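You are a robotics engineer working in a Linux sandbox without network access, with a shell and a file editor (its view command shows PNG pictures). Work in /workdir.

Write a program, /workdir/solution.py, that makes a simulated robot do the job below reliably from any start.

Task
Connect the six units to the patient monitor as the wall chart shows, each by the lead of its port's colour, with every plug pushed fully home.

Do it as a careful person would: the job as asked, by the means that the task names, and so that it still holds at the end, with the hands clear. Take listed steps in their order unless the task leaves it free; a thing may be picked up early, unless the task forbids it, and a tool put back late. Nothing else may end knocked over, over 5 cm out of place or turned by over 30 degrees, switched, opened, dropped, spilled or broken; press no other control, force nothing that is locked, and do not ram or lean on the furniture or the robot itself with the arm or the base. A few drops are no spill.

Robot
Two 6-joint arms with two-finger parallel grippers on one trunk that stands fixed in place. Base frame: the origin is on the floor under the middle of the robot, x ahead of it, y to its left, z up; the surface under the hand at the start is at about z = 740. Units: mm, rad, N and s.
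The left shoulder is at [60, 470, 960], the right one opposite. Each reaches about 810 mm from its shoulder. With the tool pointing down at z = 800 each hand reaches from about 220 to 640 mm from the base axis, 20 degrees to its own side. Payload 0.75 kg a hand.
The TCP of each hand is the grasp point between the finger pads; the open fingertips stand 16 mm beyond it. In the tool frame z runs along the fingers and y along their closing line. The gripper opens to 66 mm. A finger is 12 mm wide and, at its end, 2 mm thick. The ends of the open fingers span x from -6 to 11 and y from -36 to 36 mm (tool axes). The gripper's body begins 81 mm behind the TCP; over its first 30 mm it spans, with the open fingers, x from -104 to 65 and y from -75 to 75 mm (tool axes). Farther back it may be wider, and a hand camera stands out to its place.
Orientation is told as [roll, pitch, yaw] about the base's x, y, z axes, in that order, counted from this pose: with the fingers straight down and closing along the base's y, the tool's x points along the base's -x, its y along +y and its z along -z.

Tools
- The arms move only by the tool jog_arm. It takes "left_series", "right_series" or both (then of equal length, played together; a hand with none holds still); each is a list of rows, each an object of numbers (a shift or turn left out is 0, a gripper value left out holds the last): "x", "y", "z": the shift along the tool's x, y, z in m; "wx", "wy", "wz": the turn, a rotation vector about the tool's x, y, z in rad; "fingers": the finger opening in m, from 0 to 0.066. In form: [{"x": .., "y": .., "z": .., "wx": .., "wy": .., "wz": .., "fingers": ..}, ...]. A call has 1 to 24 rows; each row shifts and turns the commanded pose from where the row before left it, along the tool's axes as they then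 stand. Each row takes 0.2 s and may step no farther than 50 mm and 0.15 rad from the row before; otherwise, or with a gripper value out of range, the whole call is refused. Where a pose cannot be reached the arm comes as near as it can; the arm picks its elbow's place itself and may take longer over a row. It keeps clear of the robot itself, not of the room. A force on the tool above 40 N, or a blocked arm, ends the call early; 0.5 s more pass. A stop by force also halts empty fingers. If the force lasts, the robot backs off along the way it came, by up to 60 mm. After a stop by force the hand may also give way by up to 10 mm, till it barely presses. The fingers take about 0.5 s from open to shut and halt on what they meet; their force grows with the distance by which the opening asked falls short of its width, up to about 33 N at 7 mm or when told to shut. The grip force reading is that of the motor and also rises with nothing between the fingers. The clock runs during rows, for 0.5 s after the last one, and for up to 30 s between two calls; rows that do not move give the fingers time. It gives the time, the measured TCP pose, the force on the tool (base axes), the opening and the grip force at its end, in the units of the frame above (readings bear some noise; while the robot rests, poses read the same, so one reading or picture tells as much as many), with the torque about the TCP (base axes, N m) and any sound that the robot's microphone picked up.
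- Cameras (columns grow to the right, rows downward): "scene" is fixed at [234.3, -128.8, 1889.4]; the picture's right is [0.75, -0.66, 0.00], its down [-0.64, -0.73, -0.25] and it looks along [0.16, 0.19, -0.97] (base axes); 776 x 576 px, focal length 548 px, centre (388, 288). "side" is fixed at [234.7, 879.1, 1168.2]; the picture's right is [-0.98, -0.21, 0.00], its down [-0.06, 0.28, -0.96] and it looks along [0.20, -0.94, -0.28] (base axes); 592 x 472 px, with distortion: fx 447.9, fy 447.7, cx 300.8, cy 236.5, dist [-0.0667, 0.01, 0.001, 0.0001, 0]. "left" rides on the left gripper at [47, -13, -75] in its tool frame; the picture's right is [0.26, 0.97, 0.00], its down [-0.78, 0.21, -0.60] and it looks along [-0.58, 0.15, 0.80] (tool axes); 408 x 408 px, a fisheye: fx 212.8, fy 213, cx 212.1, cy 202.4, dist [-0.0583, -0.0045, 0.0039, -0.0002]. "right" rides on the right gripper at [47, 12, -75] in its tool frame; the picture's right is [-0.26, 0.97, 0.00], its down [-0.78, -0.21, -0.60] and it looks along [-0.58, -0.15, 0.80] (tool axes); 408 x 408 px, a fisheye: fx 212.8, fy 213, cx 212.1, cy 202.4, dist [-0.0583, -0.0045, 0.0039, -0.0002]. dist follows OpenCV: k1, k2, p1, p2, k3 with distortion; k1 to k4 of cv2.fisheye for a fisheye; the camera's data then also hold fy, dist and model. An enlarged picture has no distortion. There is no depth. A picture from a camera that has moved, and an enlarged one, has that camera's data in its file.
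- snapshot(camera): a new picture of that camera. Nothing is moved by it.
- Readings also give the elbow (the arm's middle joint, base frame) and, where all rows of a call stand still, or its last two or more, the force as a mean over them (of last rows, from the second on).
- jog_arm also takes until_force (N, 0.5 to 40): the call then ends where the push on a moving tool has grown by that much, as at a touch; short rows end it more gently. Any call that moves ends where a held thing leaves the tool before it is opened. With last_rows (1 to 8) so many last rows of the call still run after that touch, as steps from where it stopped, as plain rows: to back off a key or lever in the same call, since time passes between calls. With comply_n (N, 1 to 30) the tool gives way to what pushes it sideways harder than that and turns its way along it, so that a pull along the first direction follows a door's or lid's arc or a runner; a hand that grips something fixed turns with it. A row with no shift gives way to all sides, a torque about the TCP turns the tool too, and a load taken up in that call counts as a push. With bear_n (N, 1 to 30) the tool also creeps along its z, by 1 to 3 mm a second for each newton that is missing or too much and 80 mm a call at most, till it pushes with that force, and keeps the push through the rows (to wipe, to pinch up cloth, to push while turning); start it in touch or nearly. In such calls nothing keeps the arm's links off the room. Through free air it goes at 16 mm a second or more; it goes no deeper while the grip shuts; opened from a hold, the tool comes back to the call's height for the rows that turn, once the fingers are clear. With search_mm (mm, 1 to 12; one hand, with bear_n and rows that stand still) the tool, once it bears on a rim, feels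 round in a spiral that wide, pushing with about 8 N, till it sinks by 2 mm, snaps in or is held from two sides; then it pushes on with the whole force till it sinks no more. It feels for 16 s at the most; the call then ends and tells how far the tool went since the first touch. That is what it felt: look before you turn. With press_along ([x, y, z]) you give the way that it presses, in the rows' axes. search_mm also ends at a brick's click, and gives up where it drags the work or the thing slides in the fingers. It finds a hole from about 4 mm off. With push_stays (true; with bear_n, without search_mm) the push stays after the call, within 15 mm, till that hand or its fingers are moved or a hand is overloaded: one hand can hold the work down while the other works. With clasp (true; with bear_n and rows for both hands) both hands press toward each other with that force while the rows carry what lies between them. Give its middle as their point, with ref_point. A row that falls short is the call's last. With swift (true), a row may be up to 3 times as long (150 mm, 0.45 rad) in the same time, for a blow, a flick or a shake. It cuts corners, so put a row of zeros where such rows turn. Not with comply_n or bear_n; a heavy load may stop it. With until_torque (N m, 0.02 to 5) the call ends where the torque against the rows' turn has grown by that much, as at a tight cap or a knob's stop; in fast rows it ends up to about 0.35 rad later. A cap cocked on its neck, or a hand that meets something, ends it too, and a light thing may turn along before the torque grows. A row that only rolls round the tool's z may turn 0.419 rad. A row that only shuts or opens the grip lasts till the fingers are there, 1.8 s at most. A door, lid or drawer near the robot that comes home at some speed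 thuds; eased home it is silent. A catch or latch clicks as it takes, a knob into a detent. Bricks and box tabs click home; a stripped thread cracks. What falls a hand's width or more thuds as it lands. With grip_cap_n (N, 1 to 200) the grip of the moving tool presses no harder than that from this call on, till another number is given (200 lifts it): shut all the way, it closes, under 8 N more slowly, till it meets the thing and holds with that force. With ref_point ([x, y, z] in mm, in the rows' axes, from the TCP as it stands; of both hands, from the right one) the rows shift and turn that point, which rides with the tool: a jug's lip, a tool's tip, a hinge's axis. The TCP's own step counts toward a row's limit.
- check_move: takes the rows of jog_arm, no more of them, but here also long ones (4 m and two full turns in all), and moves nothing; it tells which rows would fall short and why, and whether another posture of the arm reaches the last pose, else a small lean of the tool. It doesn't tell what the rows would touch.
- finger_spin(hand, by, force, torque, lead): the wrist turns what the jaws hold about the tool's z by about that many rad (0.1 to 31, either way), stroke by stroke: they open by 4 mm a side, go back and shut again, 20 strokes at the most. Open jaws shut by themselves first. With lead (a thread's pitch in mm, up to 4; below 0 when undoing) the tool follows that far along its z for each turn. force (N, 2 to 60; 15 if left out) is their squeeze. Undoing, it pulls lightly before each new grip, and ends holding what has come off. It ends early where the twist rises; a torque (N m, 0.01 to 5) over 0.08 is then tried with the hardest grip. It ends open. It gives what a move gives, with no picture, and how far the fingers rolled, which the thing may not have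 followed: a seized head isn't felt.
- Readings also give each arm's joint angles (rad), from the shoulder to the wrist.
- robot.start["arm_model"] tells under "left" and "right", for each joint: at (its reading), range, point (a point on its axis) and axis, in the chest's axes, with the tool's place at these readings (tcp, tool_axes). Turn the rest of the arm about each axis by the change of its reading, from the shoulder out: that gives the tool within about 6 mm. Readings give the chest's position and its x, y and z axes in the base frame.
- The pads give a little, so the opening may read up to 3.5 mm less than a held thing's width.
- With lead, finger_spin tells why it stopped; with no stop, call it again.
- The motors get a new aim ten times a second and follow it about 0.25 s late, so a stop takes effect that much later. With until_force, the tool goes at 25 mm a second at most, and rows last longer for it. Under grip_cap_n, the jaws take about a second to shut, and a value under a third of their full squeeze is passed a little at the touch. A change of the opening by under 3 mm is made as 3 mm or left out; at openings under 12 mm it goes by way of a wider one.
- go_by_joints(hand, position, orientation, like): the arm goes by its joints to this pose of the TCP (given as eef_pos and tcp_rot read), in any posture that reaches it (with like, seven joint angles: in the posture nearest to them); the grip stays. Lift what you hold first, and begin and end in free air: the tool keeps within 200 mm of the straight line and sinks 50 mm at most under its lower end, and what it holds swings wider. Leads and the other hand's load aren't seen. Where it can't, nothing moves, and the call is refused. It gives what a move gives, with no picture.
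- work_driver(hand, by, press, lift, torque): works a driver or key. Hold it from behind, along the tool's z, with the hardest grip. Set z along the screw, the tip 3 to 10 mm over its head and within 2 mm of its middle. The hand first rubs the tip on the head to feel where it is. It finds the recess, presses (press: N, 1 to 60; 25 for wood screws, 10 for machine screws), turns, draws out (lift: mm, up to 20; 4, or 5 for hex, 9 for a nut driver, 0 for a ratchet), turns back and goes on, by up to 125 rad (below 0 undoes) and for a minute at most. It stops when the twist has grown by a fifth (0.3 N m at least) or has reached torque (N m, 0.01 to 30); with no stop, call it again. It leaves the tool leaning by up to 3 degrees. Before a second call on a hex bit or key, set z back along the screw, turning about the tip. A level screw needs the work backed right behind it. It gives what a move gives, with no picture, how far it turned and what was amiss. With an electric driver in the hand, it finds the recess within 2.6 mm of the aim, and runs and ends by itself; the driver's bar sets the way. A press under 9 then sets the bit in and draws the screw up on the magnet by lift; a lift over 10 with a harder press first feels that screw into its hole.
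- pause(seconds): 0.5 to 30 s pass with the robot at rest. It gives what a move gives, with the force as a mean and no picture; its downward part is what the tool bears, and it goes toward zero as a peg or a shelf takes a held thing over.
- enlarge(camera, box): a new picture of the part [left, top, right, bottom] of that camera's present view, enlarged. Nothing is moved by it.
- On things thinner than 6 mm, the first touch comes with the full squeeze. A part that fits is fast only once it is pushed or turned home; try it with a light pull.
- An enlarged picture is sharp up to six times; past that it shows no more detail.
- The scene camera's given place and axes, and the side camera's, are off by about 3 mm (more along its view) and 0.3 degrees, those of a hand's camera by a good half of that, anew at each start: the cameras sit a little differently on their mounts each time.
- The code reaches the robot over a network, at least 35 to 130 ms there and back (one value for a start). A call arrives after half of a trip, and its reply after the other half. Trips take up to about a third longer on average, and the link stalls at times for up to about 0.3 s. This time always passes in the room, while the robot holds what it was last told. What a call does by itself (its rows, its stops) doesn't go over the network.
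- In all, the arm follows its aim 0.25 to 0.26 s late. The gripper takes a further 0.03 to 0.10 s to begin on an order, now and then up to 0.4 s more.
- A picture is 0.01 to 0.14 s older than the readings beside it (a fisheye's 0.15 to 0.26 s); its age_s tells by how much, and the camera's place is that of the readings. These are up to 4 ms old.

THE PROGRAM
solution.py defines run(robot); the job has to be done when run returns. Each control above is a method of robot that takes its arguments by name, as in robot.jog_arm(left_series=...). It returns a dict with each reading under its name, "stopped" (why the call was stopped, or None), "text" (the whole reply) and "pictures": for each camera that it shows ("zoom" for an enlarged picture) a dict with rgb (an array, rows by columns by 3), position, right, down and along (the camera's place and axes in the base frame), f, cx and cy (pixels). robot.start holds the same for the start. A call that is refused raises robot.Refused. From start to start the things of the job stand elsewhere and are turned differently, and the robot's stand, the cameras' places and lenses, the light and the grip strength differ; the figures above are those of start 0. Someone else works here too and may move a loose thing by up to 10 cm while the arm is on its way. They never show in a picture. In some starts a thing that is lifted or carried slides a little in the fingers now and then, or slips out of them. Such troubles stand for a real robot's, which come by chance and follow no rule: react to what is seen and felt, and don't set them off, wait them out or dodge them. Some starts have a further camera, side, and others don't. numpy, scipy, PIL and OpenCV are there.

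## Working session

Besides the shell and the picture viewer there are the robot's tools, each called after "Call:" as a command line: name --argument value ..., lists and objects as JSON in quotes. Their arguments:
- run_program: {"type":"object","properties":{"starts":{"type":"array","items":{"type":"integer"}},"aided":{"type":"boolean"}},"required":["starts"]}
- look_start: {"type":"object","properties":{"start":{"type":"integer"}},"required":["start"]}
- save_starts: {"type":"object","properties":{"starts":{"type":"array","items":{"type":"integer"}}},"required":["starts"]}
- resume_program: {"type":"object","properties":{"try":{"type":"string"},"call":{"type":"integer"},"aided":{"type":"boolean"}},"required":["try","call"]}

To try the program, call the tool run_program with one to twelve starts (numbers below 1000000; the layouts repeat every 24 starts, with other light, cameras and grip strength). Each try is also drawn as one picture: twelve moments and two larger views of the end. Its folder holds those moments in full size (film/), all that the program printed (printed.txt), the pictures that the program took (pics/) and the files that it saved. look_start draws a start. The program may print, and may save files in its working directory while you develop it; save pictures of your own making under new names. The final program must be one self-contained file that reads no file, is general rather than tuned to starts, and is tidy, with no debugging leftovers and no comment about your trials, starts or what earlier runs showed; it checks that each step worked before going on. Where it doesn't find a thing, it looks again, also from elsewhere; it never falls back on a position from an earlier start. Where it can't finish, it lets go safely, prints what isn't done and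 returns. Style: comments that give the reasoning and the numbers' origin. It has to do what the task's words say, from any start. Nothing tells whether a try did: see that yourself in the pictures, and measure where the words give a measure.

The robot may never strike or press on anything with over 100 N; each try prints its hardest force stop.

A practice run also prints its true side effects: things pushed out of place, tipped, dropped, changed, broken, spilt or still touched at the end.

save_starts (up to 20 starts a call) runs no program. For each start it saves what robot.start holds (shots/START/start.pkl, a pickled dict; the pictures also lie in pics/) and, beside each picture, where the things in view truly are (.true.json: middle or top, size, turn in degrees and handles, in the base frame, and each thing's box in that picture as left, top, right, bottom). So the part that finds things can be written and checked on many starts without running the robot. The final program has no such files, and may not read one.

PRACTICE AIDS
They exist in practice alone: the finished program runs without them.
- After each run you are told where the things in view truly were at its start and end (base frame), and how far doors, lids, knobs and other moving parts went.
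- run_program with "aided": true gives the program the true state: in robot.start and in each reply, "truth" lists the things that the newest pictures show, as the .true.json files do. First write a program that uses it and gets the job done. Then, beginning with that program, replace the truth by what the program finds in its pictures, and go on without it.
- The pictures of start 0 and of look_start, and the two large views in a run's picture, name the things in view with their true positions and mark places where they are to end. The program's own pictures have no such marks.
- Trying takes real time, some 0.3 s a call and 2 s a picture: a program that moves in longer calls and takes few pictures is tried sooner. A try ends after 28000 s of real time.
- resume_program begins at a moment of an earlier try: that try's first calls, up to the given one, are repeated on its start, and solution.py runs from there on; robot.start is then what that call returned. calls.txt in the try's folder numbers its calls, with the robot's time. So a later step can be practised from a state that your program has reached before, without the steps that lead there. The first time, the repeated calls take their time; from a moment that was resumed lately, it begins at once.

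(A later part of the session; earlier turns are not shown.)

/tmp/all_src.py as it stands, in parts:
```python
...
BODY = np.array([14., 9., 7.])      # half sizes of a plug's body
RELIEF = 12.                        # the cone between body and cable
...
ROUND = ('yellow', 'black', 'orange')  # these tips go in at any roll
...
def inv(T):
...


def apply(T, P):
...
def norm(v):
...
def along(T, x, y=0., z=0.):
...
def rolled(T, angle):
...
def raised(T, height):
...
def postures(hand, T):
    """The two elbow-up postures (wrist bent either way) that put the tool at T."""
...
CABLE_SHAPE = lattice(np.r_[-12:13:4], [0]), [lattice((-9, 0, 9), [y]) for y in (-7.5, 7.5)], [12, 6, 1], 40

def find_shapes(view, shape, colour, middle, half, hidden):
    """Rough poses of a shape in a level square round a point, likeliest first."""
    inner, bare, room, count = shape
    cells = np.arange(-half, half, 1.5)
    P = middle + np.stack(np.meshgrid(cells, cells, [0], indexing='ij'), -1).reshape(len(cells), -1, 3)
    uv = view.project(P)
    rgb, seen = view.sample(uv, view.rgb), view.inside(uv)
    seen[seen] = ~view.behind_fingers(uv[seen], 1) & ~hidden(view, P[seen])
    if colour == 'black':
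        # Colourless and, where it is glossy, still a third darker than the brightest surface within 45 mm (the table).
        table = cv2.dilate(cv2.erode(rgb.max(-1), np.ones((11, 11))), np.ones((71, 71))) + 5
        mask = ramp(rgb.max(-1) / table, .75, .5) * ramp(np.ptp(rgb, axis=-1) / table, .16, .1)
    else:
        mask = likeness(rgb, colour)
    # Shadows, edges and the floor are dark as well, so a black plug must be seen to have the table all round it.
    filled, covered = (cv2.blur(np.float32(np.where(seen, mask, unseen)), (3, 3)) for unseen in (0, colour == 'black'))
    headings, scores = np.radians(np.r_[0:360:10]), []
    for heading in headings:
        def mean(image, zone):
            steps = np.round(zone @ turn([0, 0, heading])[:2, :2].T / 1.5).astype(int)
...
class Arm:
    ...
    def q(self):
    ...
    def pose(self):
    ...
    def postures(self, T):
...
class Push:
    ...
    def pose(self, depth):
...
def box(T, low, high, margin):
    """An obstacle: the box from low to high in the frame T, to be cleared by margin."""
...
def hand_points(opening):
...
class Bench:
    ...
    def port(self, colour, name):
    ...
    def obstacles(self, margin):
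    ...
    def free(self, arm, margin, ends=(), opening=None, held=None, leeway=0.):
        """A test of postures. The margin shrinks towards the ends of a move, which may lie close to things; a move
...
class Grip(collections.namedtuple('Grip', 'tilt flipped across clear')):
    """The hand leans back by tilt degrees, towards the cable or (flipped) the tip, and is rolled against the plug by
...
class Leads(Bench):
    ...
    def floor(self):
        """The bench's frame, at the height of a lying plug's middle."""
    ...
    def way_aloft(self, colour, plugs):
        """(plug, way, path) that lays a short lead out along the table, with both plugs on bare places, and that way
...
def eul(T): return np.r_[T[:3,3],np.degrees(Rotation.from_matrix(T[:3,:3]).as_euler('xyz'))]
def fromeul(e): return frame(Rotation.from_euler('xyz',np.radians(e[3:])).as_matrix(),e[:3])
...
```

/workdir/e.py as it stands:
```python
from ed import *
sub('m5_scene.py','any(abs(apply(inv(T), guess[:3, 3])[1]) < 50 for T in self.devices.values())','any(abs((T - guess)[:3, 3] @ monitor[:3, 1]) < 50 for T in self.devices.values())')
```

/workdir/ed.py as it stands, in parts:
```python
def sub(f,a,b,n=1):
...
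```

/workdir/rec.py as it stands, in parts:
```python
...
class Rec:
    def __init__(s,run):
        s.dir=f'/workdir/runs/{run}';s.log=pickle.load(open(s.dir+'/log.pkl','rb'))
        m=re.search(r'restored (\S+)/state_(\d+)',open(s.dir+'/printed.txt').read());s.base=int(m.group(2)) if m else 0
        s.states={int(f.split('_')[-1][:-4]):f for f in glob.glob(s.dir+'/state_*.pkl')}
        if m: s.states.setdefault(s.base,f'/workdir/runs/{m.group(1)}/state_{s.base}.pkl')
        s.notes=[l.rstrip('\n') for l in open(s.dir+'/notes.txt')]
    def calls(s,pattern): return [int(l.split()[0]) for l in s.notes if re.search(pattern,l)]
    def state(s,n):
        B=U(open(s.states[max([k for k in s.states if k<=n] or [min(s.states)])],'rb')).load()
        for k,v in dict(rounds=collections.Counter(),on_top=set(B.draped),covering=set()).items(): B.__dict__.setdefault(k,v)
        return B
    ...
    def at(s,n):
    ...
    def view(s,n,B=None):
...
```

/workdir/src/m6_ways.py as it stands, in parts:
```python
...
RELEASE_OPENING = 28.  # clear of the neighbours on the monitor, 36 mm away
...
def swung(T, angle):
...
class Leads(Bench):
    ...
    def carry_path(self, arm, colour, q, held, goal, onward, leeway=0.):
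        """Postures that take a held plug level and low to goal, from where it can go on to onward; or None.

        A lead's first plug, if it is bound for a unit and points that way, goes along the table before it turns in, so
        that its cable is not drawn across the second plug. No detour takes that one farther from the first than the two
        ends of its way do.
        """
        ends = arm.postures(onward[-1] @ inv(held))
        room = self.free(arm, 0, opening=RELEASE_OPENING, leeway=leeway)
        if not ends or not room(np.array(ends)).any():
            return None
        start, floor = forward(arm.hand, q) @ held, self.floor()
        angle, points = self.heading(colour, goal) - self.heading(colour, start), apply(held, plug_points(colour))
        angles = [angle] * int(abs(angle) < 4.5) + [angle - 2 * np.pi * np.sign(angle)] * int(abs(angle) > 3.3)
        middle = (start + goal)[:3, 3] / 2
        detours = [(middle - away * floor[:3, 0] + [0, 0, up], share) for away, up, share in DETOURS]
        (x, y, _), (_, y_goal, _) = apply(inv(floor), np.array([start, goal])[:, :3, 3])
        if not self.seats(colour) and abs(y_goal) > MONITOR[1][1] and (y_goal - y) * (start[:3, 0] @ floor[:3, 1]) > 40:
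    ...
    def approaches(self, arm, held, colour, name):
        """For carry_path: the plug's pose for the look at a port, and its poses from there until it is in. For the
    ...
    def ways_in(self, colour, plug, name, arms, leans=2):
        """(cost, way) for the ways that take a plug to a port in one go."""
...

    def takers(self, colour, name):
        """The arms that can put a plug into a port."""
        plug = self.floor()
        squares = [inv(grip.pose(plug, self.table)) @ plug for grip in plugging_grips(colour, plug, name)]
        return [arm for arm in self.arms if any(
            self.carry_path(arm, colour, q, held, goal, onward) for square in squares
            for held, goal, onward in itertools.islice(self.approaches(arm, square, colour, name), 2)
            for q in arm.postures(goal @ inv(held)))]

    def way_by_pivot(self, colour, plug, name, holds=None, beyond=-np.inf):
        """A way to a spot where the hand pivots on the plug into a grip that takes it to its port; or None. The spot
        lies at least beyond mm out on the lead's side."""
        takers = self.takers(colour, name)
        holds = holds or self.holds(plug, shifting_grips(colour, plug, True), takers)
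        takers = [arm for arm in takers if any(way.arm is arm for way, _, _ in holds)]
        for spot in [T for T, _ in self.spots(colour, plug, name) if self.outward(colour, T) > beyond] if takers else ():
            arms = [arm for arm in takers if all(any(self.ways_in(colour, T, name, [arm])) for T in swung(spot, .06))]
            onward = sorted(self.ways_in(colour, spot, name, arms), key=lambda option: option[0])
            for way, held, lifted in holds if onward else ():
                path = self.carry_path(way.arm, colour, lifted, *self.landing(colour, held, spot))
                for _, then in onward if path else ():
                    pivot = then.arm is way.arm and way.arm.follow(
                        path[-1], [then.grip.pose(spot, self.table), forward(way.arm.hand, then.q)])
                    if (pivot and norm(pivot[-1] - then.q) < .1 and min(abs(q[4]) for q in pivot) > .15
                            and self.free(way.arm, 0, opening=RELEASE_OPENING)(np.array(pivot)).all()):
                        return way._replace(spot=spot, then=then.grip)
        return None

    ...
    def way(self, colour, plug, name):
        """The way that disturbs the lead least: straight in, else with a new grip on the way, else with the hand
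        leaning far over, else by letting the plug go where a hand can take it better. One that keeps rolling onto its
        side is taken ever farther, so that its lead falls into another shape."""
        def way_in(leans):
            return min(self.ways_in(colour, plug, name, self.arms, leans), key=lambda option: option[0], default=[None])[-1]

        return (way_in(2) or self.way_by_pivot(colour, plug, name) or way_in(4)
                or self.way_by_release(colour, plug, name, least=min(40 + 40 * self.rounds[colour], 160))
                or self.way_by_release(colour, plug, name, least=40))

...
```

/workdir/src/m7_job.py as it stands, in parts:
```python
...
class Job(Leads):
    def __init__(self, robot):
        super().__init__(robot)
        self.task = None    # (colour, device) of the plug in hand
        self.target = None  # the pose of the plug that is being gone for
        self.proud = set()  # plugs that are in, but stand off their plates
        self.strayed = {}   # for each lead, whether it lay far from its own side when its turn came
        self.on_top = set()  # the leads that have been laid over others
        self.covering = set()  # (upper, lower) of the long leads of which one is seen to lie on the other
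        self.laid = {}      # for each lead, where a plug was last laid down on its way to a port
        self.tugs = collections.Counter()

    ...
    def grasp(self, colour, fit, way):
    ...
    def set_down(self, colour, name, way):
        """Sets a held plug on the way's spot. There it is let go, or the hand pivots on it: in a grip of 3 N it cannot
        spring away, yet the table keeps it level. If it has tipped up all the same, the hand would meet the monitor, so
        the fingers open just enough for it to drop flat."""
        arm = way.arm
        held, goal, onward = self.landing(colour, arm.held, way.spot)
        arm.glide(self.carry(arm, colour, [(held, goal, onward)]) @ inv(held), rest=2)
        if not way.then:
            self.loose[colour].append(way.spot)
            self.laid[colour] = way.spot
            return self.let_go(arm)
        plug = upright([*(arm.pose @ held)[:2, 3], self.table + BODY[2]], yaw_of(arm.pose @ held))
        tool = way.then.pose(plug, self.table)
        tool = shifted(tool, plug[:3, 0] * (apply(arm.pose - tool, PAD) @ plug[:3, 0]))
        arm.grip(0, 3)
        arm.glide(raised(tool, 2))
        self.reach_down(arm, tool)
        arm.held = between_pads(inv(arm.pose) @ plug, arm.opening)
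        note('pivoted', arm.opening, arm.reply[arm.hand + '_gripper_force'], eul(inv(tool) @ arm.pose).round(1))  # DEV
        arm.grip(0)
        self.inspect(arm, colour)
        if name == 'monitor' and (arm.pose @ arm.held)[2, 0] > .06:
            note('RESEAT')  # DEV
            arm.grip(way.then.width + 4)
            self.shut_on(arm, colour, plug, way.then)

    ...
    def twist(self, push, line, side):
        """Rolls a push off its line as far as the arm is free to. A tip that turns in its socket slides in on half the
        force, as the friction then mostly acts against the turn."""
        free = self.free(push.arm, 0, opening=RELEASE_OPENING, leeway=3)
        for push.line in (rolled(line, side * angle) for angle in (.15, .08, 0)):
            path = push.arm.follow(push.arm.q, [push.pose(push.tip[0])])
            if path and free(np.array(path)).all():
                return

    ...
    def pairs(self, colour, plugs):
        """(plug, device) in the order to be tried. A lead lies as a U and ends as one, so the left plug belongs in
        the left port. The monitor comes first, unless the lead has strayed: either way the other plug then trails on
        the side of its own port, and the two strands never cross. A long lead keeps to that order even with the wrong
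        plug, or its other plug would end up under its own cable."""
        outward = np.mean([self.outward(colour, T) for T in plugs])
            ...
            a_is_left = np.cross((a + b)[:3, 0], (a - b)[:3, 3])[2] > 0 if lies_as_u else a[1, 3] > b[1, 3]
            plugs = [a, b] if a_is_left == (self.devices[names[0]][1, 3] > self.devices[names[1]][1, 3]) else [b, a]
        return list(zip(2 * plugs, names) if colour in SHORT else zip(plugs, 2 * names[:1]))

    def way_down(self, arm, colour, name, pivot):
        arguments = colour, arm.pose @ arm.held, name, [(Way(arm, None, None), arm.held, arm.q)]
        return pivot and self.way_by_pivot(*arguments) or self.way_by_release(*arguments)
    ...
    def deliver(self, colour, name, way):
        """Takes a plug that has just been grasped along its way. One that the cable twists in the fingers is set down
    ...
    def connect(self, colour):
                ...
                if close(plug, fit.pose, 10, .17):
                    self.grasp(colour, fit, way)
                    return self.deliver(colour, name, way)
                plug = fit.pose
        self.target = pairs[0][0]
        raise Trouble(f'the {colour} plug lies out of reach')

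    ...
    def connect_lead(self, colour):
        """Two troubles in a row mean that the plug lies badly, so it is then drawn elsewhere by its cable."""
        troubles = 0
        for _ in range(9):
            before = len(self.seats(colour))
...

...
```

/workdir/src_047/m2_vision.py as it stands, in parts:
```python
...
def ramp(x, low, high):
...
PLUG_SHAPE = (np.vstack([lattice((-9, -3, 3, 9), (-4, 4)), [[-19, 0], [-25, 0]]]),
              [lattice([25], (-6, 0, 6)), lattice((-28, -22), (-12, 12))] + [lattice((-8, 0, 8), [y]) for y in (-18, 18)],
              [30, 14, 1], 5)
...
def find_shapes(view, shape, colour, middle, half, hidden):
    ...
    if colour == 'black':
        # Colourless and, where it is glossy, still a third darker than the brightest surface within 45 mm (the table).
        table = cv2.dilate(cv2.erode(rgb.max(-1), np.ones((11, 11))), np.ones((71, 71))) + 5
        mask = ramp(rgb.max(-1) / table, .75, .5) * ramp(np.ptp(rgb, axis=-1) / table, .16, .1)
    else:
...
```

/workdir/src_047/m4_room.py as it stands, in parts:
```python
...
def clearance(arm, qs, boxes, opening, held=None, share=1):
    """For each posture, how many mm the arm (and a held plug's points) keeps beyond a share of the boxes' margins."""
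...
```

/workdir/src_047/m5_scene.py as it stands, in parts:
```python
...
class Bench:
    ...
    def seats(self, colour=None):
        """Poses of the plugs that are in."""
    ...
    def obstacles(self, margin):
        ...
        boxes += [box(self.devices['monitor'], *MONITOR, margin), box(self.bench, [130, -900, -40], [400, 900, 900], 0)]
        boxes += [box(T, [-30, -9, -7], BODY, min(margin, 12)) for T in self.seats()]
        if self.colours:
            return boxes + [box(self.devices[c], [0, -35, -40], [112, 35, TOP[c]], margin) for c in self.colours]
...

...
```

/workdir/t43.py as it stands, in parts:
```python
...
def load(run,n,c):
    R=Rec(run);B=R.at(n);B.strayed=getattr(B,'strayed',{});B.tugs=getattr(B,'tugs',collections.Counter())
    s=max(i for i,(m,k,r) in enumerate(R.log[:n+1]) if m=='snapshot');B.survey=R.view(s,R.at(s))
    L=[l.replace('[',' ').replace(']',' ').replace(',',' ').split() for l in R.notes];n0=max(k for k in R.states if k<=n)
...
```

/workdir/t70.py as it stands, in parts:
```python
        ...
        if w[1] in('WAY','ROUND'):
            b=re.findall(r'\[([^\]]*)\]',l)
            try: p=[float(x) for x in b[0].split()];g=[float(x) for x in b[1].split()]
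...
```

```bash
cd /workdir; export OMP_NUM_THREADS=1; cat > t72.py <<'E'
from rec import *
import rec
s=re.search(r'def find_shapes.*?\n\n\n',src,re.S).group(0)
fs={}
for d in (.75,.6,.5):
    g=dict(globals());exec(s.replace('.75, .5)','%f, %f)'%(d,d-.2 if d<.7 else .5)),g);fs[d]=g['find_shapes']
for d in sorted(glob.glob('runs/04[1-7]_*')):
    if not any('TUG black' in l for l in open(d+'/notes.txt')): continue
    R=Rec(d[5:])
    for l in R.notes:
        if 'TUG black' not in l: continue
        n=int(l.split()[0]);strand=fromeul(np.array(re.findall(r'\[([^\]]*)\]',l)[1].split(),float))
        m=next(i for i in range(n+1,n+30) if R.log[i][0]=='enlarge');B=R.at(m);v=R.view(m,B);mid=raised(strand,2.5-BODY[2])[:3,3];out=[]
        for k,f in fs.items():
            seen=[apply(inv(strand),T[:3,3]) for T in f(v,CABLE_SHAPE,'black',mid,40,B.hidden) if abs(T[:3,0]@strand[:3,0])>.8]
            out.append((len(seen),min(seen,key=norm)[:2].round(1).tolist() if seen else None))
        e=[i for i in range(n-16,n) if R.log[i][0]=='enlarge'][-6:]
        print(d[5:],n,out)
E
python3 t72.py
```

```text
041_start74 673 [(1, [3.5, 5.5]), (2, [2.0, 7.0]), (3, [-1.0, 8.5])]
041_start74 740 [(0, None), (3, [17.1, -2.4]), (5, [-4.8, 1.6])]
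041_start78 606 [(3, [-1.3, -0.6]), (3, [-1.3, -0.6]), (4, [-4.6, -1.0])]
042_start118 514 [(3, [3.5, -0.5]), (3, [6.5, -0.5]), (3, [6.5, -0.5])]
042_start118 558 [(1, [-1.0, -2.5]), (1, [-1.0, -2.5]), (2, [-4.0, -1.0])]
042_start118 601 [(0, None), (0, None), (0, None)]
042_start118 647 [(5, [1.9, 1.2]), (5, [1.9, 1.2]), (5, [3.2, 0.5])]
042_start118 691 [(4, [-6.0, 0.5]), (3, [-2.7, 0.1]), (3, [7.3, -1.1])]
043_start122 912 [(2, [-5.0, -7.0]), (2, [-5.0, -5.5]), (2, [-8.0, -4.0])]
043_start122 1039 [(2, [14.0, -1.8]), (3, [12.6, -2.3]), (2, [12.6, -2.3])]
043_start122 1097 [(4, [-3.3, 7.0]), (4, [-3.3, 7.0]), (4, [-3.3, 7.0])]
043_start122 1145 [(0, None), (0, None), (0, None)]
046_start190 614 [(3, [-0.6, 3.1]), (3, [-0.6, 3.1]), (2, [-0.6, 3.1])]
046_start190 682 [(3, [0.9, -2.1]), (4, [-0.3, -1.1]), (4, [-0.3, -1.1])]
047_start191 586 [(1, [18.9, 0.7]), (2, [6.8, 1.3]), (4, [-2.3, 1.4])]
047_start191 676 [(0, None), (0, None), (5, [0.7, 0.9])]
047_start191 742 [(0, None), (1, [-2.2, -0.5]), (3, [-3.1, 0.6])]
047_start191 821 [(1, [-10.0, -17.0]), (1, [-10.0, -17.0]), (0, None)]
047_start214 683 [(3, [-8.6, -0.8]), (3, [-5.2, -1.0]), (3, [-8.6, -0.8])]
047_start214 895 [(1, [12.3, 0.7]), (1, [6.9, 1.1]), (1, [7.6, -0.2])]
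047_start214 951 [(2, [-0.4, 21.7]), (2, [10.1, 19.1]), (2, [7.3, 18.1])]
047_start214 1002 [(3, [0.5, 2.0]), (3, [-2.5, 2.0]), (3, [-4.0, 5.0])]
047_start214 1399 [(1, [-22.9, -3.4]), (1, [-22.9, -3.4]), (2, [6.0, -2.3])]
047_start214 1488 [(1, [18.0, 21.7]), (2, [-22.0, 10.5]), (3, [-10.6, 14.6])]
047_start214 1545 [(2, [-6.9, 19.1]), (2, [-8.7, -2.1]), (3, [-8.7, -2.1])]
047_start214 1594 [(0, None), (0, None), (1, [2.8, -1.5])]
047_start214 1634 [(0, None), (0, None), (1, [4.3, -1.3])]
047_start214 1675 [(0, None), (0, None), (1, [11.2, -6.1])]
047_start215 450 [(1, [24.5, -2.5]), (2, [12.5, -1.0]), (3, [-1.0, -1.0])]
```

```bash
cd /workdir; cat > e_.py <<'E'
from ed import *
sub('m2_vision.py','''        # Colourless and, where it is glossy, still a third darker than the brightest surface within 45 mm (the table).
''','''        # Colourless, and less than half as bright as the brightest surface within 45 mm (the table); a plug's glossy
        # top, two thirds.
''')
sub('m2_vision.py','''        mask = ramp(rgb.max(-1) / table, .75, .5) * ramp''','''        shade = rgb.max(-1) / table * (1 if shape is PLUG_SHAPE else 1.45)
        mask = ramp(shade, .75, .5) * ramp''')
sub('m6_ways.py','def takers(self, colour, name):','def takers(self, colour, name, leans=2):')
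sub('m6_ways.py','self.approaches(arm, square, colour, name), 2)','self.approaches(arm, square, colour, name), leans)')
sub('m6_ways.py','holds=None, beyond=-np.inf):','holds=None, beyond=-np.inf, leans=2):')
sub('m6_ways.py','''        takers = self.takers(colour, name)
        holds = holds or''','''        takers = self.takers(colour, name, leans)
        holds = holds or''')
sub('m6_ways.py','''            arms = [arm for arm in takers if all(any(self.ways_in(colour, T, name, [arm])) for T in swung(spot, .06))]
            onward = sorted(self.ways_in(colour, spot, name, arms), key''','''            arms = [arm for arm in takers
                    if all(any(self.ways_in(colour, T, name, [arm], leans)) for T in swung(spot, .06))]
            onward = sorted(self.ways_in(colour, spot, name, arms, leans), key''')
sub('m6_ways.py','''        return (way_in(2) or self.way_by_pivot(colour, plug, name) or way_in(4)
''','''        return (way_in(2) or self.way_by_pivot(colour, plug, name)
                or colour in ROUND and (way_in(4) or self.way_by_pivot(colour, plug, name, leans=4))
''')
sub('m7_job.py','''            plugs = [a, b] if a_is_left == (self.devices[names[0]][1, 3] > self.devices[names[1]][1, 3]) else [b, a]
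''','''            plugs = [a, b] if a_is_left == (self.devices[names[0]][1, 3] > self.devices[names[1]][1, 3]) else [b, a]
        if colour in self.laid:  # the plug that was begun with stays the right one, wherever the other has trailed to
            plugs = sorted(plugs, key=lambda T: norm((T - self.laid[colour])[:3, 3]))
            del self.laid[colour]
''')
sub('m7_job.py','''            self.laid[colour] = way.spot
''','')
sub('m7_job.py','''                    self.grasp(colour, fit, way)
                    return self.deliver(colour, name, way)
''','''                    self.grasp(colour, fit, way)
                    if way.spot is not None and name == pairs[0][1]:
                        self.laid[colour] = way.spot
                    return self.deliver(colour, name, way)
''')
E
python3 e_.py; export OMP_NUM_THREADS=1; python3 t43.py "[('047_start215',396,'black'),('047_start191',528,'black'),('047_start214',634,'black'),('047_start215',602,'green'),('047_start191',986,'green')]"
```

```text
Traceback (most recent call last):
  File "/workdir/t43.py", line 17, in <module>
    R,B=load(run,n,c);F=inv(B.floor());pairs=B.pairs(c,B.loose[c])
                                             ~~~~~~~^^^^^^^^^^^^^^
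  File "/tmp/all_src.py", line 2324, in pairs
    if colour in self.laid:  # the plug that was begun with stays the right one, wherever the other has trailed to
                 ^^^^^^^^^
AttributeError: 'Job' object has no attribute 'laid'
```

```bash
cd /workdir; cat > e_.py <<'E'
from ed import *
sub('m7_job.py','''                    if way.spot is not None and name == pairs[0][1]:
                        self.laid[colour] = way.spot
''','')
sub('m7_job.py','''            self.loose[colour].append(way.spot)
''','''            self.loose[colour].append(way.spot)
            self.laid = {name: way.spot}
''')
sub('m7_job.py','''        if colour in self.laid:  # the plug that was begun with stays the right one, wherever the other has trailed to
            plugs = sorted(plugs, key=lambda T: norm((T - self.laid[colour])[:3, 3]))
            del self.laid[colour]
''','''        if names[0] in self.laid:  # the plug that was begun with stays the right one, wherever the other has trailed
            spot = self.laid.pop(names[0])
            plugs = sorted(plugs, key=lambda T: norm((T - spot)[:3, 3]))
''')
sub('m7_job.py','''        self.laid = {}      # for each lead, where a plug was last laid down on its way to a port
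''','''        self.laid = {}      # by device: where the plug that is bound for it has just been laid down
''')
sub('m7_job.py','''        troubles = 0
        for _ in range(9):''','''        troubles, self.laid = 0, {}
        for _ in range(9):''')
sub('./rec.py','dict(rounds=','dict(laid={},rounds=')
E
python3 e_.py; export OMP_NUM_THREADS=1; python3 t43.py "[('047_start215',396,'black'),('047_start191',528,'black'),('047_start214',634,'black'),('047_start215',602,'green'),('047_start191',986,'green')]"
```

```text
047_start215 396 black hooked False
   monitor [-100. -346. -102.]  ['left'] right [20, 0, 0, 6] [-190, -136, -82] RELEASE 2s
   monitor [-143. -338. -102.]  ['left'] right [20, 0, 0, 6] [-203, -158, -82] RELEASE 1s
047_start191 528 black hooked False
   monitor [ -95. -349. -101.]  ['left'] right [20, 0, 0, 6] [-185, -139, -81] RELEASE 1s
   monitor [-139. -340. -106.]  ['left'] right [20, 0, 0, 6] [-199, -130, -86] RELEASE 2s
047_start214 634 black hooked False
   monitor [-135. -404.  -56.]  ['left'] right [20, 0, 0, 6] [-165, -104, 44] RELEASE 2s
   monitor [-173. -429.  -59.]  ['left'] right [20, 0, 0, 6] [-203, -99, 61] RELEASE 1s
047_start215 602 green hooked False
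   monitor [-186. -377.  -73.]  ['left'] right [20, 0, 0, 6] [-126, -47, 27] RELEASE 2s
   monitor [-227. -395.  -67.]  ['left'] right [20, 0, 0, 6] [-197, -65, 53] RELEASE 1s
047_start191 986 green hooked False
   monitor [-182. -378.  -79.]  ['left'] right [20, 0, 0, 6] [-122, -18, 21] RELEASE 1s
   monitor [-227. -387.  -78.]  ['left'] right [20, 0, 0, 6] [-167, -57, 42] RELEASE 1s
```

```bash
cd /workdir; export OMP_NUM_THREADS=1; cat > t73.py <<'E'
from t43 import *
for run,n in (('047_start215',396),('047_start215',538),('047_start191',528),('047_start214',634)):
    R,B=load(run,n,'black');print(run,n,eul(B.port('black','monitor')).round(),[a.hand for a in B.takers('black','monitor',4)])
    arm=B.arms[1];plug=B.floor();sq=inv(Grip(45,False,0,1).pose(plug,B.table))@plug
    for held,goal,onward in B.approaches(arm,sq,'black','monitor'):
        print('   ',[ [q[[1,2,4]].round(2).tolist() for q in arm.postures(T@inv(held))][:1] for T in [goal]+onward])
for run,n,c in (('047_start222',111,'orange'),('047_start198',106,'orange'),('046_start150',102,'orange'),('047_start194',89,'yellow'),('047_start201',88,'orange'),('046_start157',107,'orange'),('047_start206',85,'yellow'),('046_start161',114,'orange'),('047_start214',84,'orange')):
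    R=Rec(run);B=R.at(n);s=max(i for i,(m,k,r) in enumerate(R.log[:n+1]) if m=='snapshot');B.survey=R.view(s,R.at(s));B.overlook=lambda *a:0
    l=[l for l in R.notes if l.startswith('%d ROUND'%n)][0];p=np.array(re.findall(r'\[([^\]]*)\]',l)[0].split(),float)
    P=sorted(B.loose[c],key=lambda T:norm(T[:3,3]-p[:3]));t=time.time()
    try:
        plug,w,path=B.way_aloft(c,P);print(run,re.sub(r'\.? +',' ',l),'\n     ->',eul(plug).round(),w.arm.hand,np.round(w.grip),eul(w.spot)[[0,1,5]].round(),'%.0fs'%(time.time()-t))
    except Trouble as e: print(run,e,'%.0fs'%(time.time()-t))
E
python3 t73.py
```

```text
047_start215 396 [532.  71. 781.   0.   0.  12.] ['left']
    [[[0.98, 0.87, 0.86]], [[1.11, 0.83, 0.81]], []]
    [[[0.84, 1.19, 0.51]], [[0.99, 1.08, 0.5]], [[1.09, 0.87, 0.54]]]
    [[[0.77, 1.41, 0.19]], [[0.94, 1.26, 0.23]], [[1.02, 1.08, 0.24]]]
    [[[0.78, 1.55, -0.23]], [[0.93, 1.37, 0.22]], [[1.01, 1.2, 0.12]]]
047_start215 538 [534.  53. 781.   0.   0.  12.] ['left', 'right']
    [[[0.92, 0.99, 0.81]], [[1.04, 0.96, 0.76]], [[1.16, 0.71, 0.82]]]
    [[[0.79, 1.28, 0.48]], [[0.94, 1.18, 0.46]], [[1.04, 0.99, 0.5]]]
    [[[0.74, 1.48, 0.17]], [[0.9, 1.34, 0.21]], [[0.98, 1.17, 0.2]]]
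    [[[0.75, 1.61, -0.26]], [[0.9, 1.44, 0.26]], [[0.97, 1.28, -0.16]]]
047_start191 528 [530.  71. 782.   0.   0.  12.] ['left']
    [[[0.97, 0.88, 0.86]], [[1.1, 0.84, 0.81]], []]
    [[[0.82, 1.2, 0.51]], [[0.99, 1.09, 0.5]], [[1.09, 0.88, 0.54]]]
    [[[0.76, 1.42, 0.19]], [[0.93, 1.26, 0.23]], [[1.02, 1.08, 0.24]]]
    [[[0.76, 1.56, -0.23]], [[0.93, 1.38, 0.22]], [[1.01, 1.21, 0.12]]]
047_start214 634 [548. 140. 784.   0.   0.  13.] ['left']
    [[], [], []]
    [[[1.16, 0.53, 0.78]], [], []]
    [[[0.99, 0.96, 0.36]], [], []]
    [[[0.95, 1.17, -0.05]], [[1.14, 0.91, 0.1]], []]
047_start222 111 ROUND orange aloft [443 155 747 -2 1 -81.] left [ 0 0 20 6.] [345 136 88.] 
     -> [443. 155. 747.  -2.   1. -81.] left [ 0.  0. 20.  6.] [345. 136.  88.] 1s
047_start198 106 ROUND orange aloft [444 155 747 -2 2 -81.] left [ 0 0 20 6.] [346 135 87.] 
     -> [444. 155. 747.  -2.   2. -81.] left [ 0.  0. 20.  6.] [346. 135.  87.] 1s
046_start150 102 ROUND orange aloft [399 144 746 -2 1 -81.] left [20 0 0 6.] [ 336 -105 -92.] 
     -> [399. 144. 746.  -2.   1. -81.] left [20.  0.  0.  6.] [ 336. -105.  -92.] 1s
047_start194 89 ROUND yellow aloft [ 331 -110 737 3 -3 129.] right [20 0 0 6.] [ 398 -153 -81.] 
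     -> [ 331. -110.  737.    3.   -3.  129.] right [20.  0.  0.  6.] [ 398. -153.  -81.] 2s
047_start201 88 ROUND orange aloft [420 -16 747 -3 0 -64.] right [ 0 0 12 6.] [ 466 -260 -78.] 
     -> [420. -16. 747.  -3.   0. -64.] right [ 0.  0. 12.  6.] [ 466. -260.  -78.] 1s
046_start157 107 ROUND orange aloft [423 -54 746 -4 -1 -97.] right [20 1 0 6.] [ 382 -222 -85.] 
     -> [423. -54. 746.  -4.  -1. -97.] right [20.  1.  0.  6.] [ 382. -222.  -85.] 1s
047_start206 85 ROUND yellow aloft [311 -35 744 -2 -3 86.] left [20 1 0 6.] [325 218 107.] 
     -> [311. -35. 744.  -2.  -3.  86.] left [20.  1.  0.  6.] [325. 218. 107.] 1s
046_start161 114 ROUND orange aloft [ 419 -62 743 -4 -1 -104.] right [20 1 0 6.] [ 350 -327 -91.] 
     -> [ 419.  -62.  743.   -4.   -1. -104.] right [20.  1.  0.  6.] [ 350. -327.  -91.] 1s
047_start214 84 ROUND orange aloft [424 172 748 -1 1 -59.] left [45 0 0 6.] [ 460 -106 -71.] 
     -> [424. 172. 748.  -1.   1. -59.] left [45.  0.  0.  6.] [ 460. -106.  -71.] 1s
```

```bash
cd /workdir; export OMP_NUM_THREADS=1; sed -n 1,75p src/m4_room.py; cat > t74.py <<'E'
from t43 import *
R,B=load('047_start215',396,'black')
arm=B.arms[1];plug=B.floor();sq=inv(Grip(45,False,0,1).pose(plug,B.table))@plug
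print(B.colours,sorted(B.home))
for held,goal,onward in B.approaches(arm,sq,'black','monitor'):
    for T in [goal]+onward:
        for q in arm.postures(T@inv(held))[:1]: print([round(float(clearance(arm,q,[b],28)[0]),1) for b in B.obstacles(0)])
    print()
E
python3 t74.py
```

```text
from m3_arm import *

# ---------------------------------------------------------------- keeping clear
def box(T, low, high, margin):
    """An obstacle: the box from low to high in the frame T, to be cleared by margin."""
    low, high = np.array(low, float), np.array(high, float)
    return inv(along(T, *(low + high) / 2)), (high - low) / 2, margin


def shell(low, high, spacing=24):
    """Points on the faces of a box."""
    grid = np.array(list(itertools.product(*(np.linspace(a, b, int((b - a) / spacing) + 2) for a, b in zip(low, high)))))
    return grid[(np.isclose(grid, low) | np.isclose(grid, high)).any(1)]


# The hand in the tool frame, from side views of it: sections through a finger (z, the two ends in x, thickness),
# and the finger rail, the motor, the camera, and the housing that stands out on the other side.
FINGER_SECTIONS = np.array([[16, 0, 10, 2], [0, -5, 13, 9], [-18, -12, 17, 17], [-37, -20, 24, 26], [-48, -27, 30, 29],
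                            [-76, -20, 20, 29]], float)
HAND_POINTS = np.vstack([shell([-20, -79, -105], [20, 79, -75]), shell([-36, -32, -150], [33, 32, -90]),
                         shell([44, -25, -92], [66, 25, -72]),
                         [[x, y, z] for y in (-25, 0, 25)
                          for x, z in ((-102, -94), (-113, -116), (-73, -137), (-66, -112), (-84, -103), (-93, -128))]])
ARM_RADIUS = 36.


def hand_points(opening):
    z = np.r_[16:-40:-9, -48, -62]
    near, far, thick = (np.interp(-z, -FINGER_SECTIONS[:, 0], column) for column in FINGER_SECTIONS[:, 1:].T)
    fingers = [np.c_[x, side * (opening / 2 + y), z] for x in (near, far) for y in (0 * thick, thick) for side in (-1, 1)]
    return np.vstack(fingers + [HAND_POINTS])


def clearance(arm, qs, boxes, opening, held=None, share=1):
    """For each posture, how many mm the arm (and a held plug's points) keeps beyond a share of the boxes' margins."""
    joints, _, R, tcp = links(arm.hand, np.atleast_2d(qs))
    local = hand_points(opening) if held is None else np.vstack([hand_points(opening), held])
    hand = local @ R.transpose(0, 2, 1) + tcp[:, None]
    elbow, wrist = joints[:, 2:3], joints[:, 3:4]
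    limbs = np.hstack([elbow + np.linspace(0, 1, 8)[:, None] * (wrist - elbow), wrist + 35 * R[:, None, :, 2]])
    points = np.hstack([hand, limbs])
    radii = np.r_[np.zeros(len(local)), np.full(limbs.shape[1], ARM_RADIUS)]
    # The hand must also stay off its own upper arm.
    upper = elbow - SHOULDER[arm.hand]
    lever = hand - SHOULDER[arm.hand]
    foot = np.clip((lever * upper).sum(-1) / (UPPER @ UPPER), 0, 1)
    least = norm(lever - foot[..., None] * upper).min(1) - 75
    middle = (points.min((0, 1)) + points.max((0, 1))) / 2
    extent = np.ptp(points, axis=(0, 1)) / 2 + ARM_RADIUS
    for into, half, margin in boxes:
        if (np.abs(apply(into, middle)) - np.abs(into[:3, :3]) @ extent - half).max() < margin + 30:
            beyond = np.abs(apply(into, points)) - half
            distance = norm(np.maximum(beyond, 0)) + np.minimum(beyond.max(-1), 0)
            least = np.minimum(least, (distance - radii).min(1) - share * margin)
    return np.minimum(least, 30)


def plan(start, goal, free, rng, tries=150):
    """A joint path from start to goal whose postures all pass free(); None if none is found.

    Two random trees grow towards each other (RRT-connect); the path is then straightened.
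    """
    def open_way(a, b):
        qs = np.linspace(a, b, int(norm((b - a) * [3, 3, 3, 1, 1.5, 1]) / .07) + 2)[1:]
        return free(qs[::-4]).all() and free(qs).all()

    if open_way(start, goal):
        return [goal]
    trees = [[start]], [[goal]]
    for i in range(tries):
        grown, other = trees[i % 2], trees[1 - i % 2]
        # Raising the arm is what mostly helps, so the samples lean that way.
        aim = start + rng.uniform(-.1, 1.1) * (goal - start) + rng.normal([0, -.3, -.05, 0, 0, 0], [.2, .25, .25, .4, .4, .4])
        branch = min(grown, key=lambda path: norm(path[-1] - aim))
        aim = branch[-1] + (aim - branch[-1]) * min(1, rng.uniform(.2, 1.5) / norm(aim - branch[-1]))
('orange', 'yellow', 'black', 'green', 'red', 'blue') [('orange', 'monitor'), ('orange', 'orange'), ('yellow', 'monitor'), ('yellow', 'yellow')]
[30.0, 30.0, 30.0, 30.0, 30.0, 30.0, 30.0, 30.0, 30.0, 30.0, 30.0, 30.0, 30.0, 30.0]
[30.0, 30.0, 30.0, 30.0, 7.4, 30.0, 30.0, 30.0, 30.0, 30.0, 30.0, 30.0, 30.0, 30.0]

[30.0, 30.0, 30.0, 30.0, 30.0, 30.0, 30.0, 30.0, 30.0, 30.0, 30.0, 30.0, 30.0, 30.0]
[30.0, 30.0, 30.0, 30.0, 5.4, 30.0, 30.0, 30.0, 30.0, 30.0, 30.0, 30.0, 30.0, 30.0]
[30.0, 30.0, 5.6, 30.0, -2.2, 30.0, 30.0, 30.0, 30.0, 30.0, 30.0, 30.0, 30.0, 30.0]

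[30.0, 30.0, 30.0, 30.0, 26.5, 30.0, 30.0, 30.0, 30.0, 30.0, 30.0, 30.0, 30.0, 30.0]
[30.0, 30.0, 30.0, 30.0, 4.8, 30.0, 30.0, 30.0, 30.0, 30.0, 30.0, 30.0, 30.0, 30.0]
[30.0, 30.0, 5.6, 30.0, -2.5, 30.0, 30.0, 30.0, 30.0, 30.0, 30.0, 30.0, 30.0, 30.0]

[30.0, 30.0, 30.0, 30.0, 15.6, 30.0, 30.0, 30.0, 30.0, 30.0, 30.0, 30.0, 30.0, 30.0]
[30.0, 25.0, 30.0, 30.0, 4.8, 30.0, 30.0, 30.0, 30.0, 30.0, 30.0, 30.0, 30.0, 30.0]
[30.0, 25.0, 5.6, 30.0, -5.9, 24.2, 30.0, 30.0, 12.6, 30.0, 30.0, 30.0, 30.0, 30.0]
```

```bash
cd /workdir; cat > e_.py <<'E'
from ed import *
sub('m6_ways.py','''        room = self.free(arm, 0, opening=RELEASE_OPENING, leeway=leeway)
''','''        room = self.free(arm, 0, opening=2 * BODY[1] + 4, leeway=leeway)  # enough to let go
''')
sub('m7_job.py','free = self.free(push.arm, 0, opening=RELEASE_OPENING, leeway=3)','free = self.free(push.arm, 0, opening=2 * BODY[1] + 4, leeway=3)')
E
python3 e_.py; export OMP_NUM_THREADS=1; python3 t43.py "[('047_start215',396,'black'),('047_start191',528,'black'),('047_start214',634,'black')]"; ./ev.sh 046_start166 380 | head -24;  ./ev.sh 046_start190 380 | head -24
```

```text
047_start215 396 black hooked False
   monitor [-100. -346. -102.]  ['left'] right [20, 0, 0, 6] [-190, -136, -82] RELEASE 2s
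   monitor [-143. -338. -102.]  ['left'] right [20, 0, 0, 6] [-203, -158, -82] RELEASE 1s
047_start191 528 black hooked False
   monitor [ -95. -349. -101.]  ['left'] right [20, 0, 0, 6] [-185, -139, -81] RELEASE 2s
   monitor [-139. -340. -106.]  ['left'] right [20, 0, 0, 6] [-199, -130, -86] RELEASE 2s
047_start214 634 black hooked False
   monitor [-135. -404.  -56.]  ['left'] right [20, 0, 0, 6] [-165, -104, 44] RELEASE 2s
   monitor [-173. -429.  -59.]  ['left'] right [20, 0, 0, 6] [-203, -99, 61] RELEASE 1s
393 HOME yellow yellow [31.4 1.1 -0.5]
404 WAY green monitor [401 -139 750 2 -1 -86] left [45 0 0 1] 
439 HOME green monitor [15.5 0.9 0.3]
448 WAY green green [355 -137 750 1 1 -82] right [45 0 0 1] 
475 HOME green green [17.8 -4 -0.8]
483 ROUND black monitor [498 -232 750 -2 0 -43] right [20 0 0 6] [398 53 57] 
514 ROUND black monitor [401 44 759 1 0 51] left [20 0 0 6] [380 131 71] pivot
554 HOME black monitor [11.1 1 0.4]
563 WAY black black [408 -45 751 -3 1 -27] right [35 0 0 1] 
591 HOME black black [12.2 -0.4 -0.4]
600 ROUND blue monitor [362 542 749 3 -2 104] left [0 0 -12 6] [362 542 84] pivot
615 RESEAT
638 HOME blue monitor [10.5 0.4 0.1]
646 WAY blue blue [340 479 750 3 -1 92] left [45 0 0 1] 
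670 HOME blue blue [17.8 -0.3 0.3]
684 WAY red monitor [283 392 749 1 1 106] left [45 0 0 1] 
708 HOME red monitor [10.1 0.4 0.4]
716 WAY red red [265 343 753 0 -2 102] left [45 0 0 1] 
742 HOME red red [18.1 0.9 -0]
396 HOME yellow monitor [32.3 1 0.6]
404 WAY yellow yellow [287 303 748 -24 11 111] left [45 0 0 1] 
435 HOME yellow yellow [32.2 0.4 -0.9]
448 ROUND green monitor [401 -139 749 -2 2 -87] left [30 0 28 6] [423 -103 -67] pivot
485 HOME green monitor [14.4 0.1 0.3]
495 WAY green green [355 -137 750 1 0 -81] right [45 0 0 1] 
522 STUCK green green [13.6 0.4 -0]
543 AGAIN gre/gre stuck
553 ROUND black monitor [498 -232 750 -2 0 -43] right [20 0 0 6] [399 53 57] 
595 ROUND black monitor [402 43 759 69 -18 53] left [20 0 -90 6] [388 102 53] pivot
614 TUG black [402 43 759 69 -18 53] [373 4 749 0 0 40] right [20 0 0 2] [421 -108 749 0 0 40]
648 TROUBLE the cameras find no place to look from
664 ROUND black monitor [457 -68 743 56 -22 48] right [0 0 -56 6] [371 34 88] 
682 TUG black [457 -68 743 56 -22 48] [424 -99 749 0 0 40] right [20 0 0 2] [457 -153 749 0 0 40]
710 ROUND black monitor [492 -122 749 1 1 41] right [20 0 0 6] [362 31 101] 
739 ROUND black monitor [360 29 750 1 1 104] left [0 0 0 6] [375 94 64] pivot
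772 HOME black monitor [10.9 0.7 0.7]
781 WAY black black [465 -143 751 -5 0 -35] right [35 0 0 1] 
807 HOME black black [11.5 0 0.2]
816 ROUND blue monitor [362 541 749 3 -4 105] left [0 0 -12 6] [362 541 85] pivot
830 RESEAT
855 HOME blue monitor [10.3 0.4 -0.2]
863 WAY blue blue [338 479 749 1 -0 92] left [45 0 0 1] 
888 HOME blue blue [19.2 0.9 -0.4]
```

```bash
cd /workdir; export OMP_NUM_THREADS=1; cat > t74.py <<'E'
from t43 import *
R,B=load('047_start215',396,'black')
arm=B.arms[1];plug=B.floor();sq=inv(Grip(45,False,0,1).pose(plug,B.table))@plug
print(eul(inv(sq)))
for roll in (0,5,10,15,20,30,45):
    T=along(rolled(B.port('black','monitor'),np.radians(roll)),-14)@inv(sq);b=B.obstacles(0)[4];o=[]
    for op in (28,22,17):
        P=apply(b[0]@T,hand_points(op));be=np.abs(P)-b[1];d=norm(np.maximum(be,0))+np.minimum(be.max(-1),0);i=d.argmin();o.append((round(d[i],1),(P[i]+[-8,0,0]).round().tolist()))
    print(roll,o)
E
python3 t74.py
```

```text
[  -2.92   -0.     12.03 -180.     45.   -180.  ]
0 [(np.float64(1.9), [-22.0, 8.0, 9.0]), (np.float64(2.8), [-22.0, 11.0, 9.0]), (np.float64(5.0), [-22.0, 14.0, 9.0])]
5 [(np.float64(-0.6), [-22.0, 7.0, 6.0]), (np.float64(1.4), [-22.0, 10.0, 7.0]), (np.float64(3.9), [-22.0, 13.0, 7.0])]
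10 [(np.float64(-2.0), [-22.0, 7.0, 4.0]), (np.float64(0.9), [-22.0, 10.0, 4.0]), (np.float64(1.8), [-30.0, 8.0, 9.0])]
15 [(np.float64(-2.2), [-22.0, 7.0, 1.0]), (np.float64(-0.4), [-30.0, 5.0, 6.0]), (np.float64(-0.4), [-30.0, 7.0, 6.0])]
20 [(np.float64(-2.2), [-22.0, 7.0, -1.0]), (np.float64(-0.4), [-30.0, 4.0, 3.0]), (np.float64(-0.4), [-30.0, 6.0, 4.0])]
30 [(np.float64(-2.5), [-0.0, 7.0, 3.0]), (np.float64(-0.4), [-30.0, 4.0, -3.0]), (np.float64(-0.4), [-30.0, 6.0, -1.0])]
45 [(np.float64(-5.9), [-4.0, -2.0, -1.0]), (np.float64(-6.0), [-4.0, -0.0, 1.0]), (np.float64(-4.2), [-4.0, 2.0, 3.0])]
```

```bash
cd /workdir; cat > e_.py <<'E'
from ed import *
sub('m5_scene.py','''        boxes += [box(T, [-30, -9, -7], BODY, min(margin, 12)) for T in self.seats()]
''','''        boxes += [box(T, *corners, min(margin, 12)) for T in self.seats()
                  for corners in ((-BODY, BODY), ([-BODY[0] - RELIEF, -4, -4], [0, 4, 4]))]
''')
sub('m6_ways.py','opening=2 * BODY[1] + 4, leeway','opening=2 * BODY[1] + 6, leeway')
sub('m7_job.py','opening=2 * BODY[1] + 4, leeway','opening=2 * BODY[1] + 6, leeway')
E
python3 e_.py; export OMP_NUM_THREADS=1; python3 t43.py "[('047_start215',396,'black'),('047_start191',528,'black'),('047_start214',634,'black')]";  python3 mo.py 1.0 3 "047_start214:[(627,634,-200),(655,664,-100),(720,734,-150)]" "046_start190:[(546,553,-200),(575,595,-100)]" "046_start166:[(505,514,-100)]"
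```

```text
047_start215 396 black hooked False
   monitor [-100. -346. -102.]  ['left', 'right'] right [20, 0, 0, 6] [-100, -346, -82] pivot 2s
   monitor [-143. -338. -102.]  ['left', 'right'] right [45, 0, 0, 1]   0s
047_start191 528 black hooked False
   monitor [ -95. -349. -101.]  ['left', 'right'] right [20, 0, 0, 6] [-95, -349, -81] pivot 2s
   monitor [-139. -340. -106.]  ['left', 'right'] right [45, 0, 0, 1]   0s
047_start214 634 black hooked False
   monitor [-135. -404.  -56.]  ['left'] right [20, 0, 0, 6] [-165, -104, 44] RELEASE 2s
   monitor [-173. -429.  -59.]  ['left'] right [20, 0, 0, 6] [-203, -99, 61] RELEASE 1s
```

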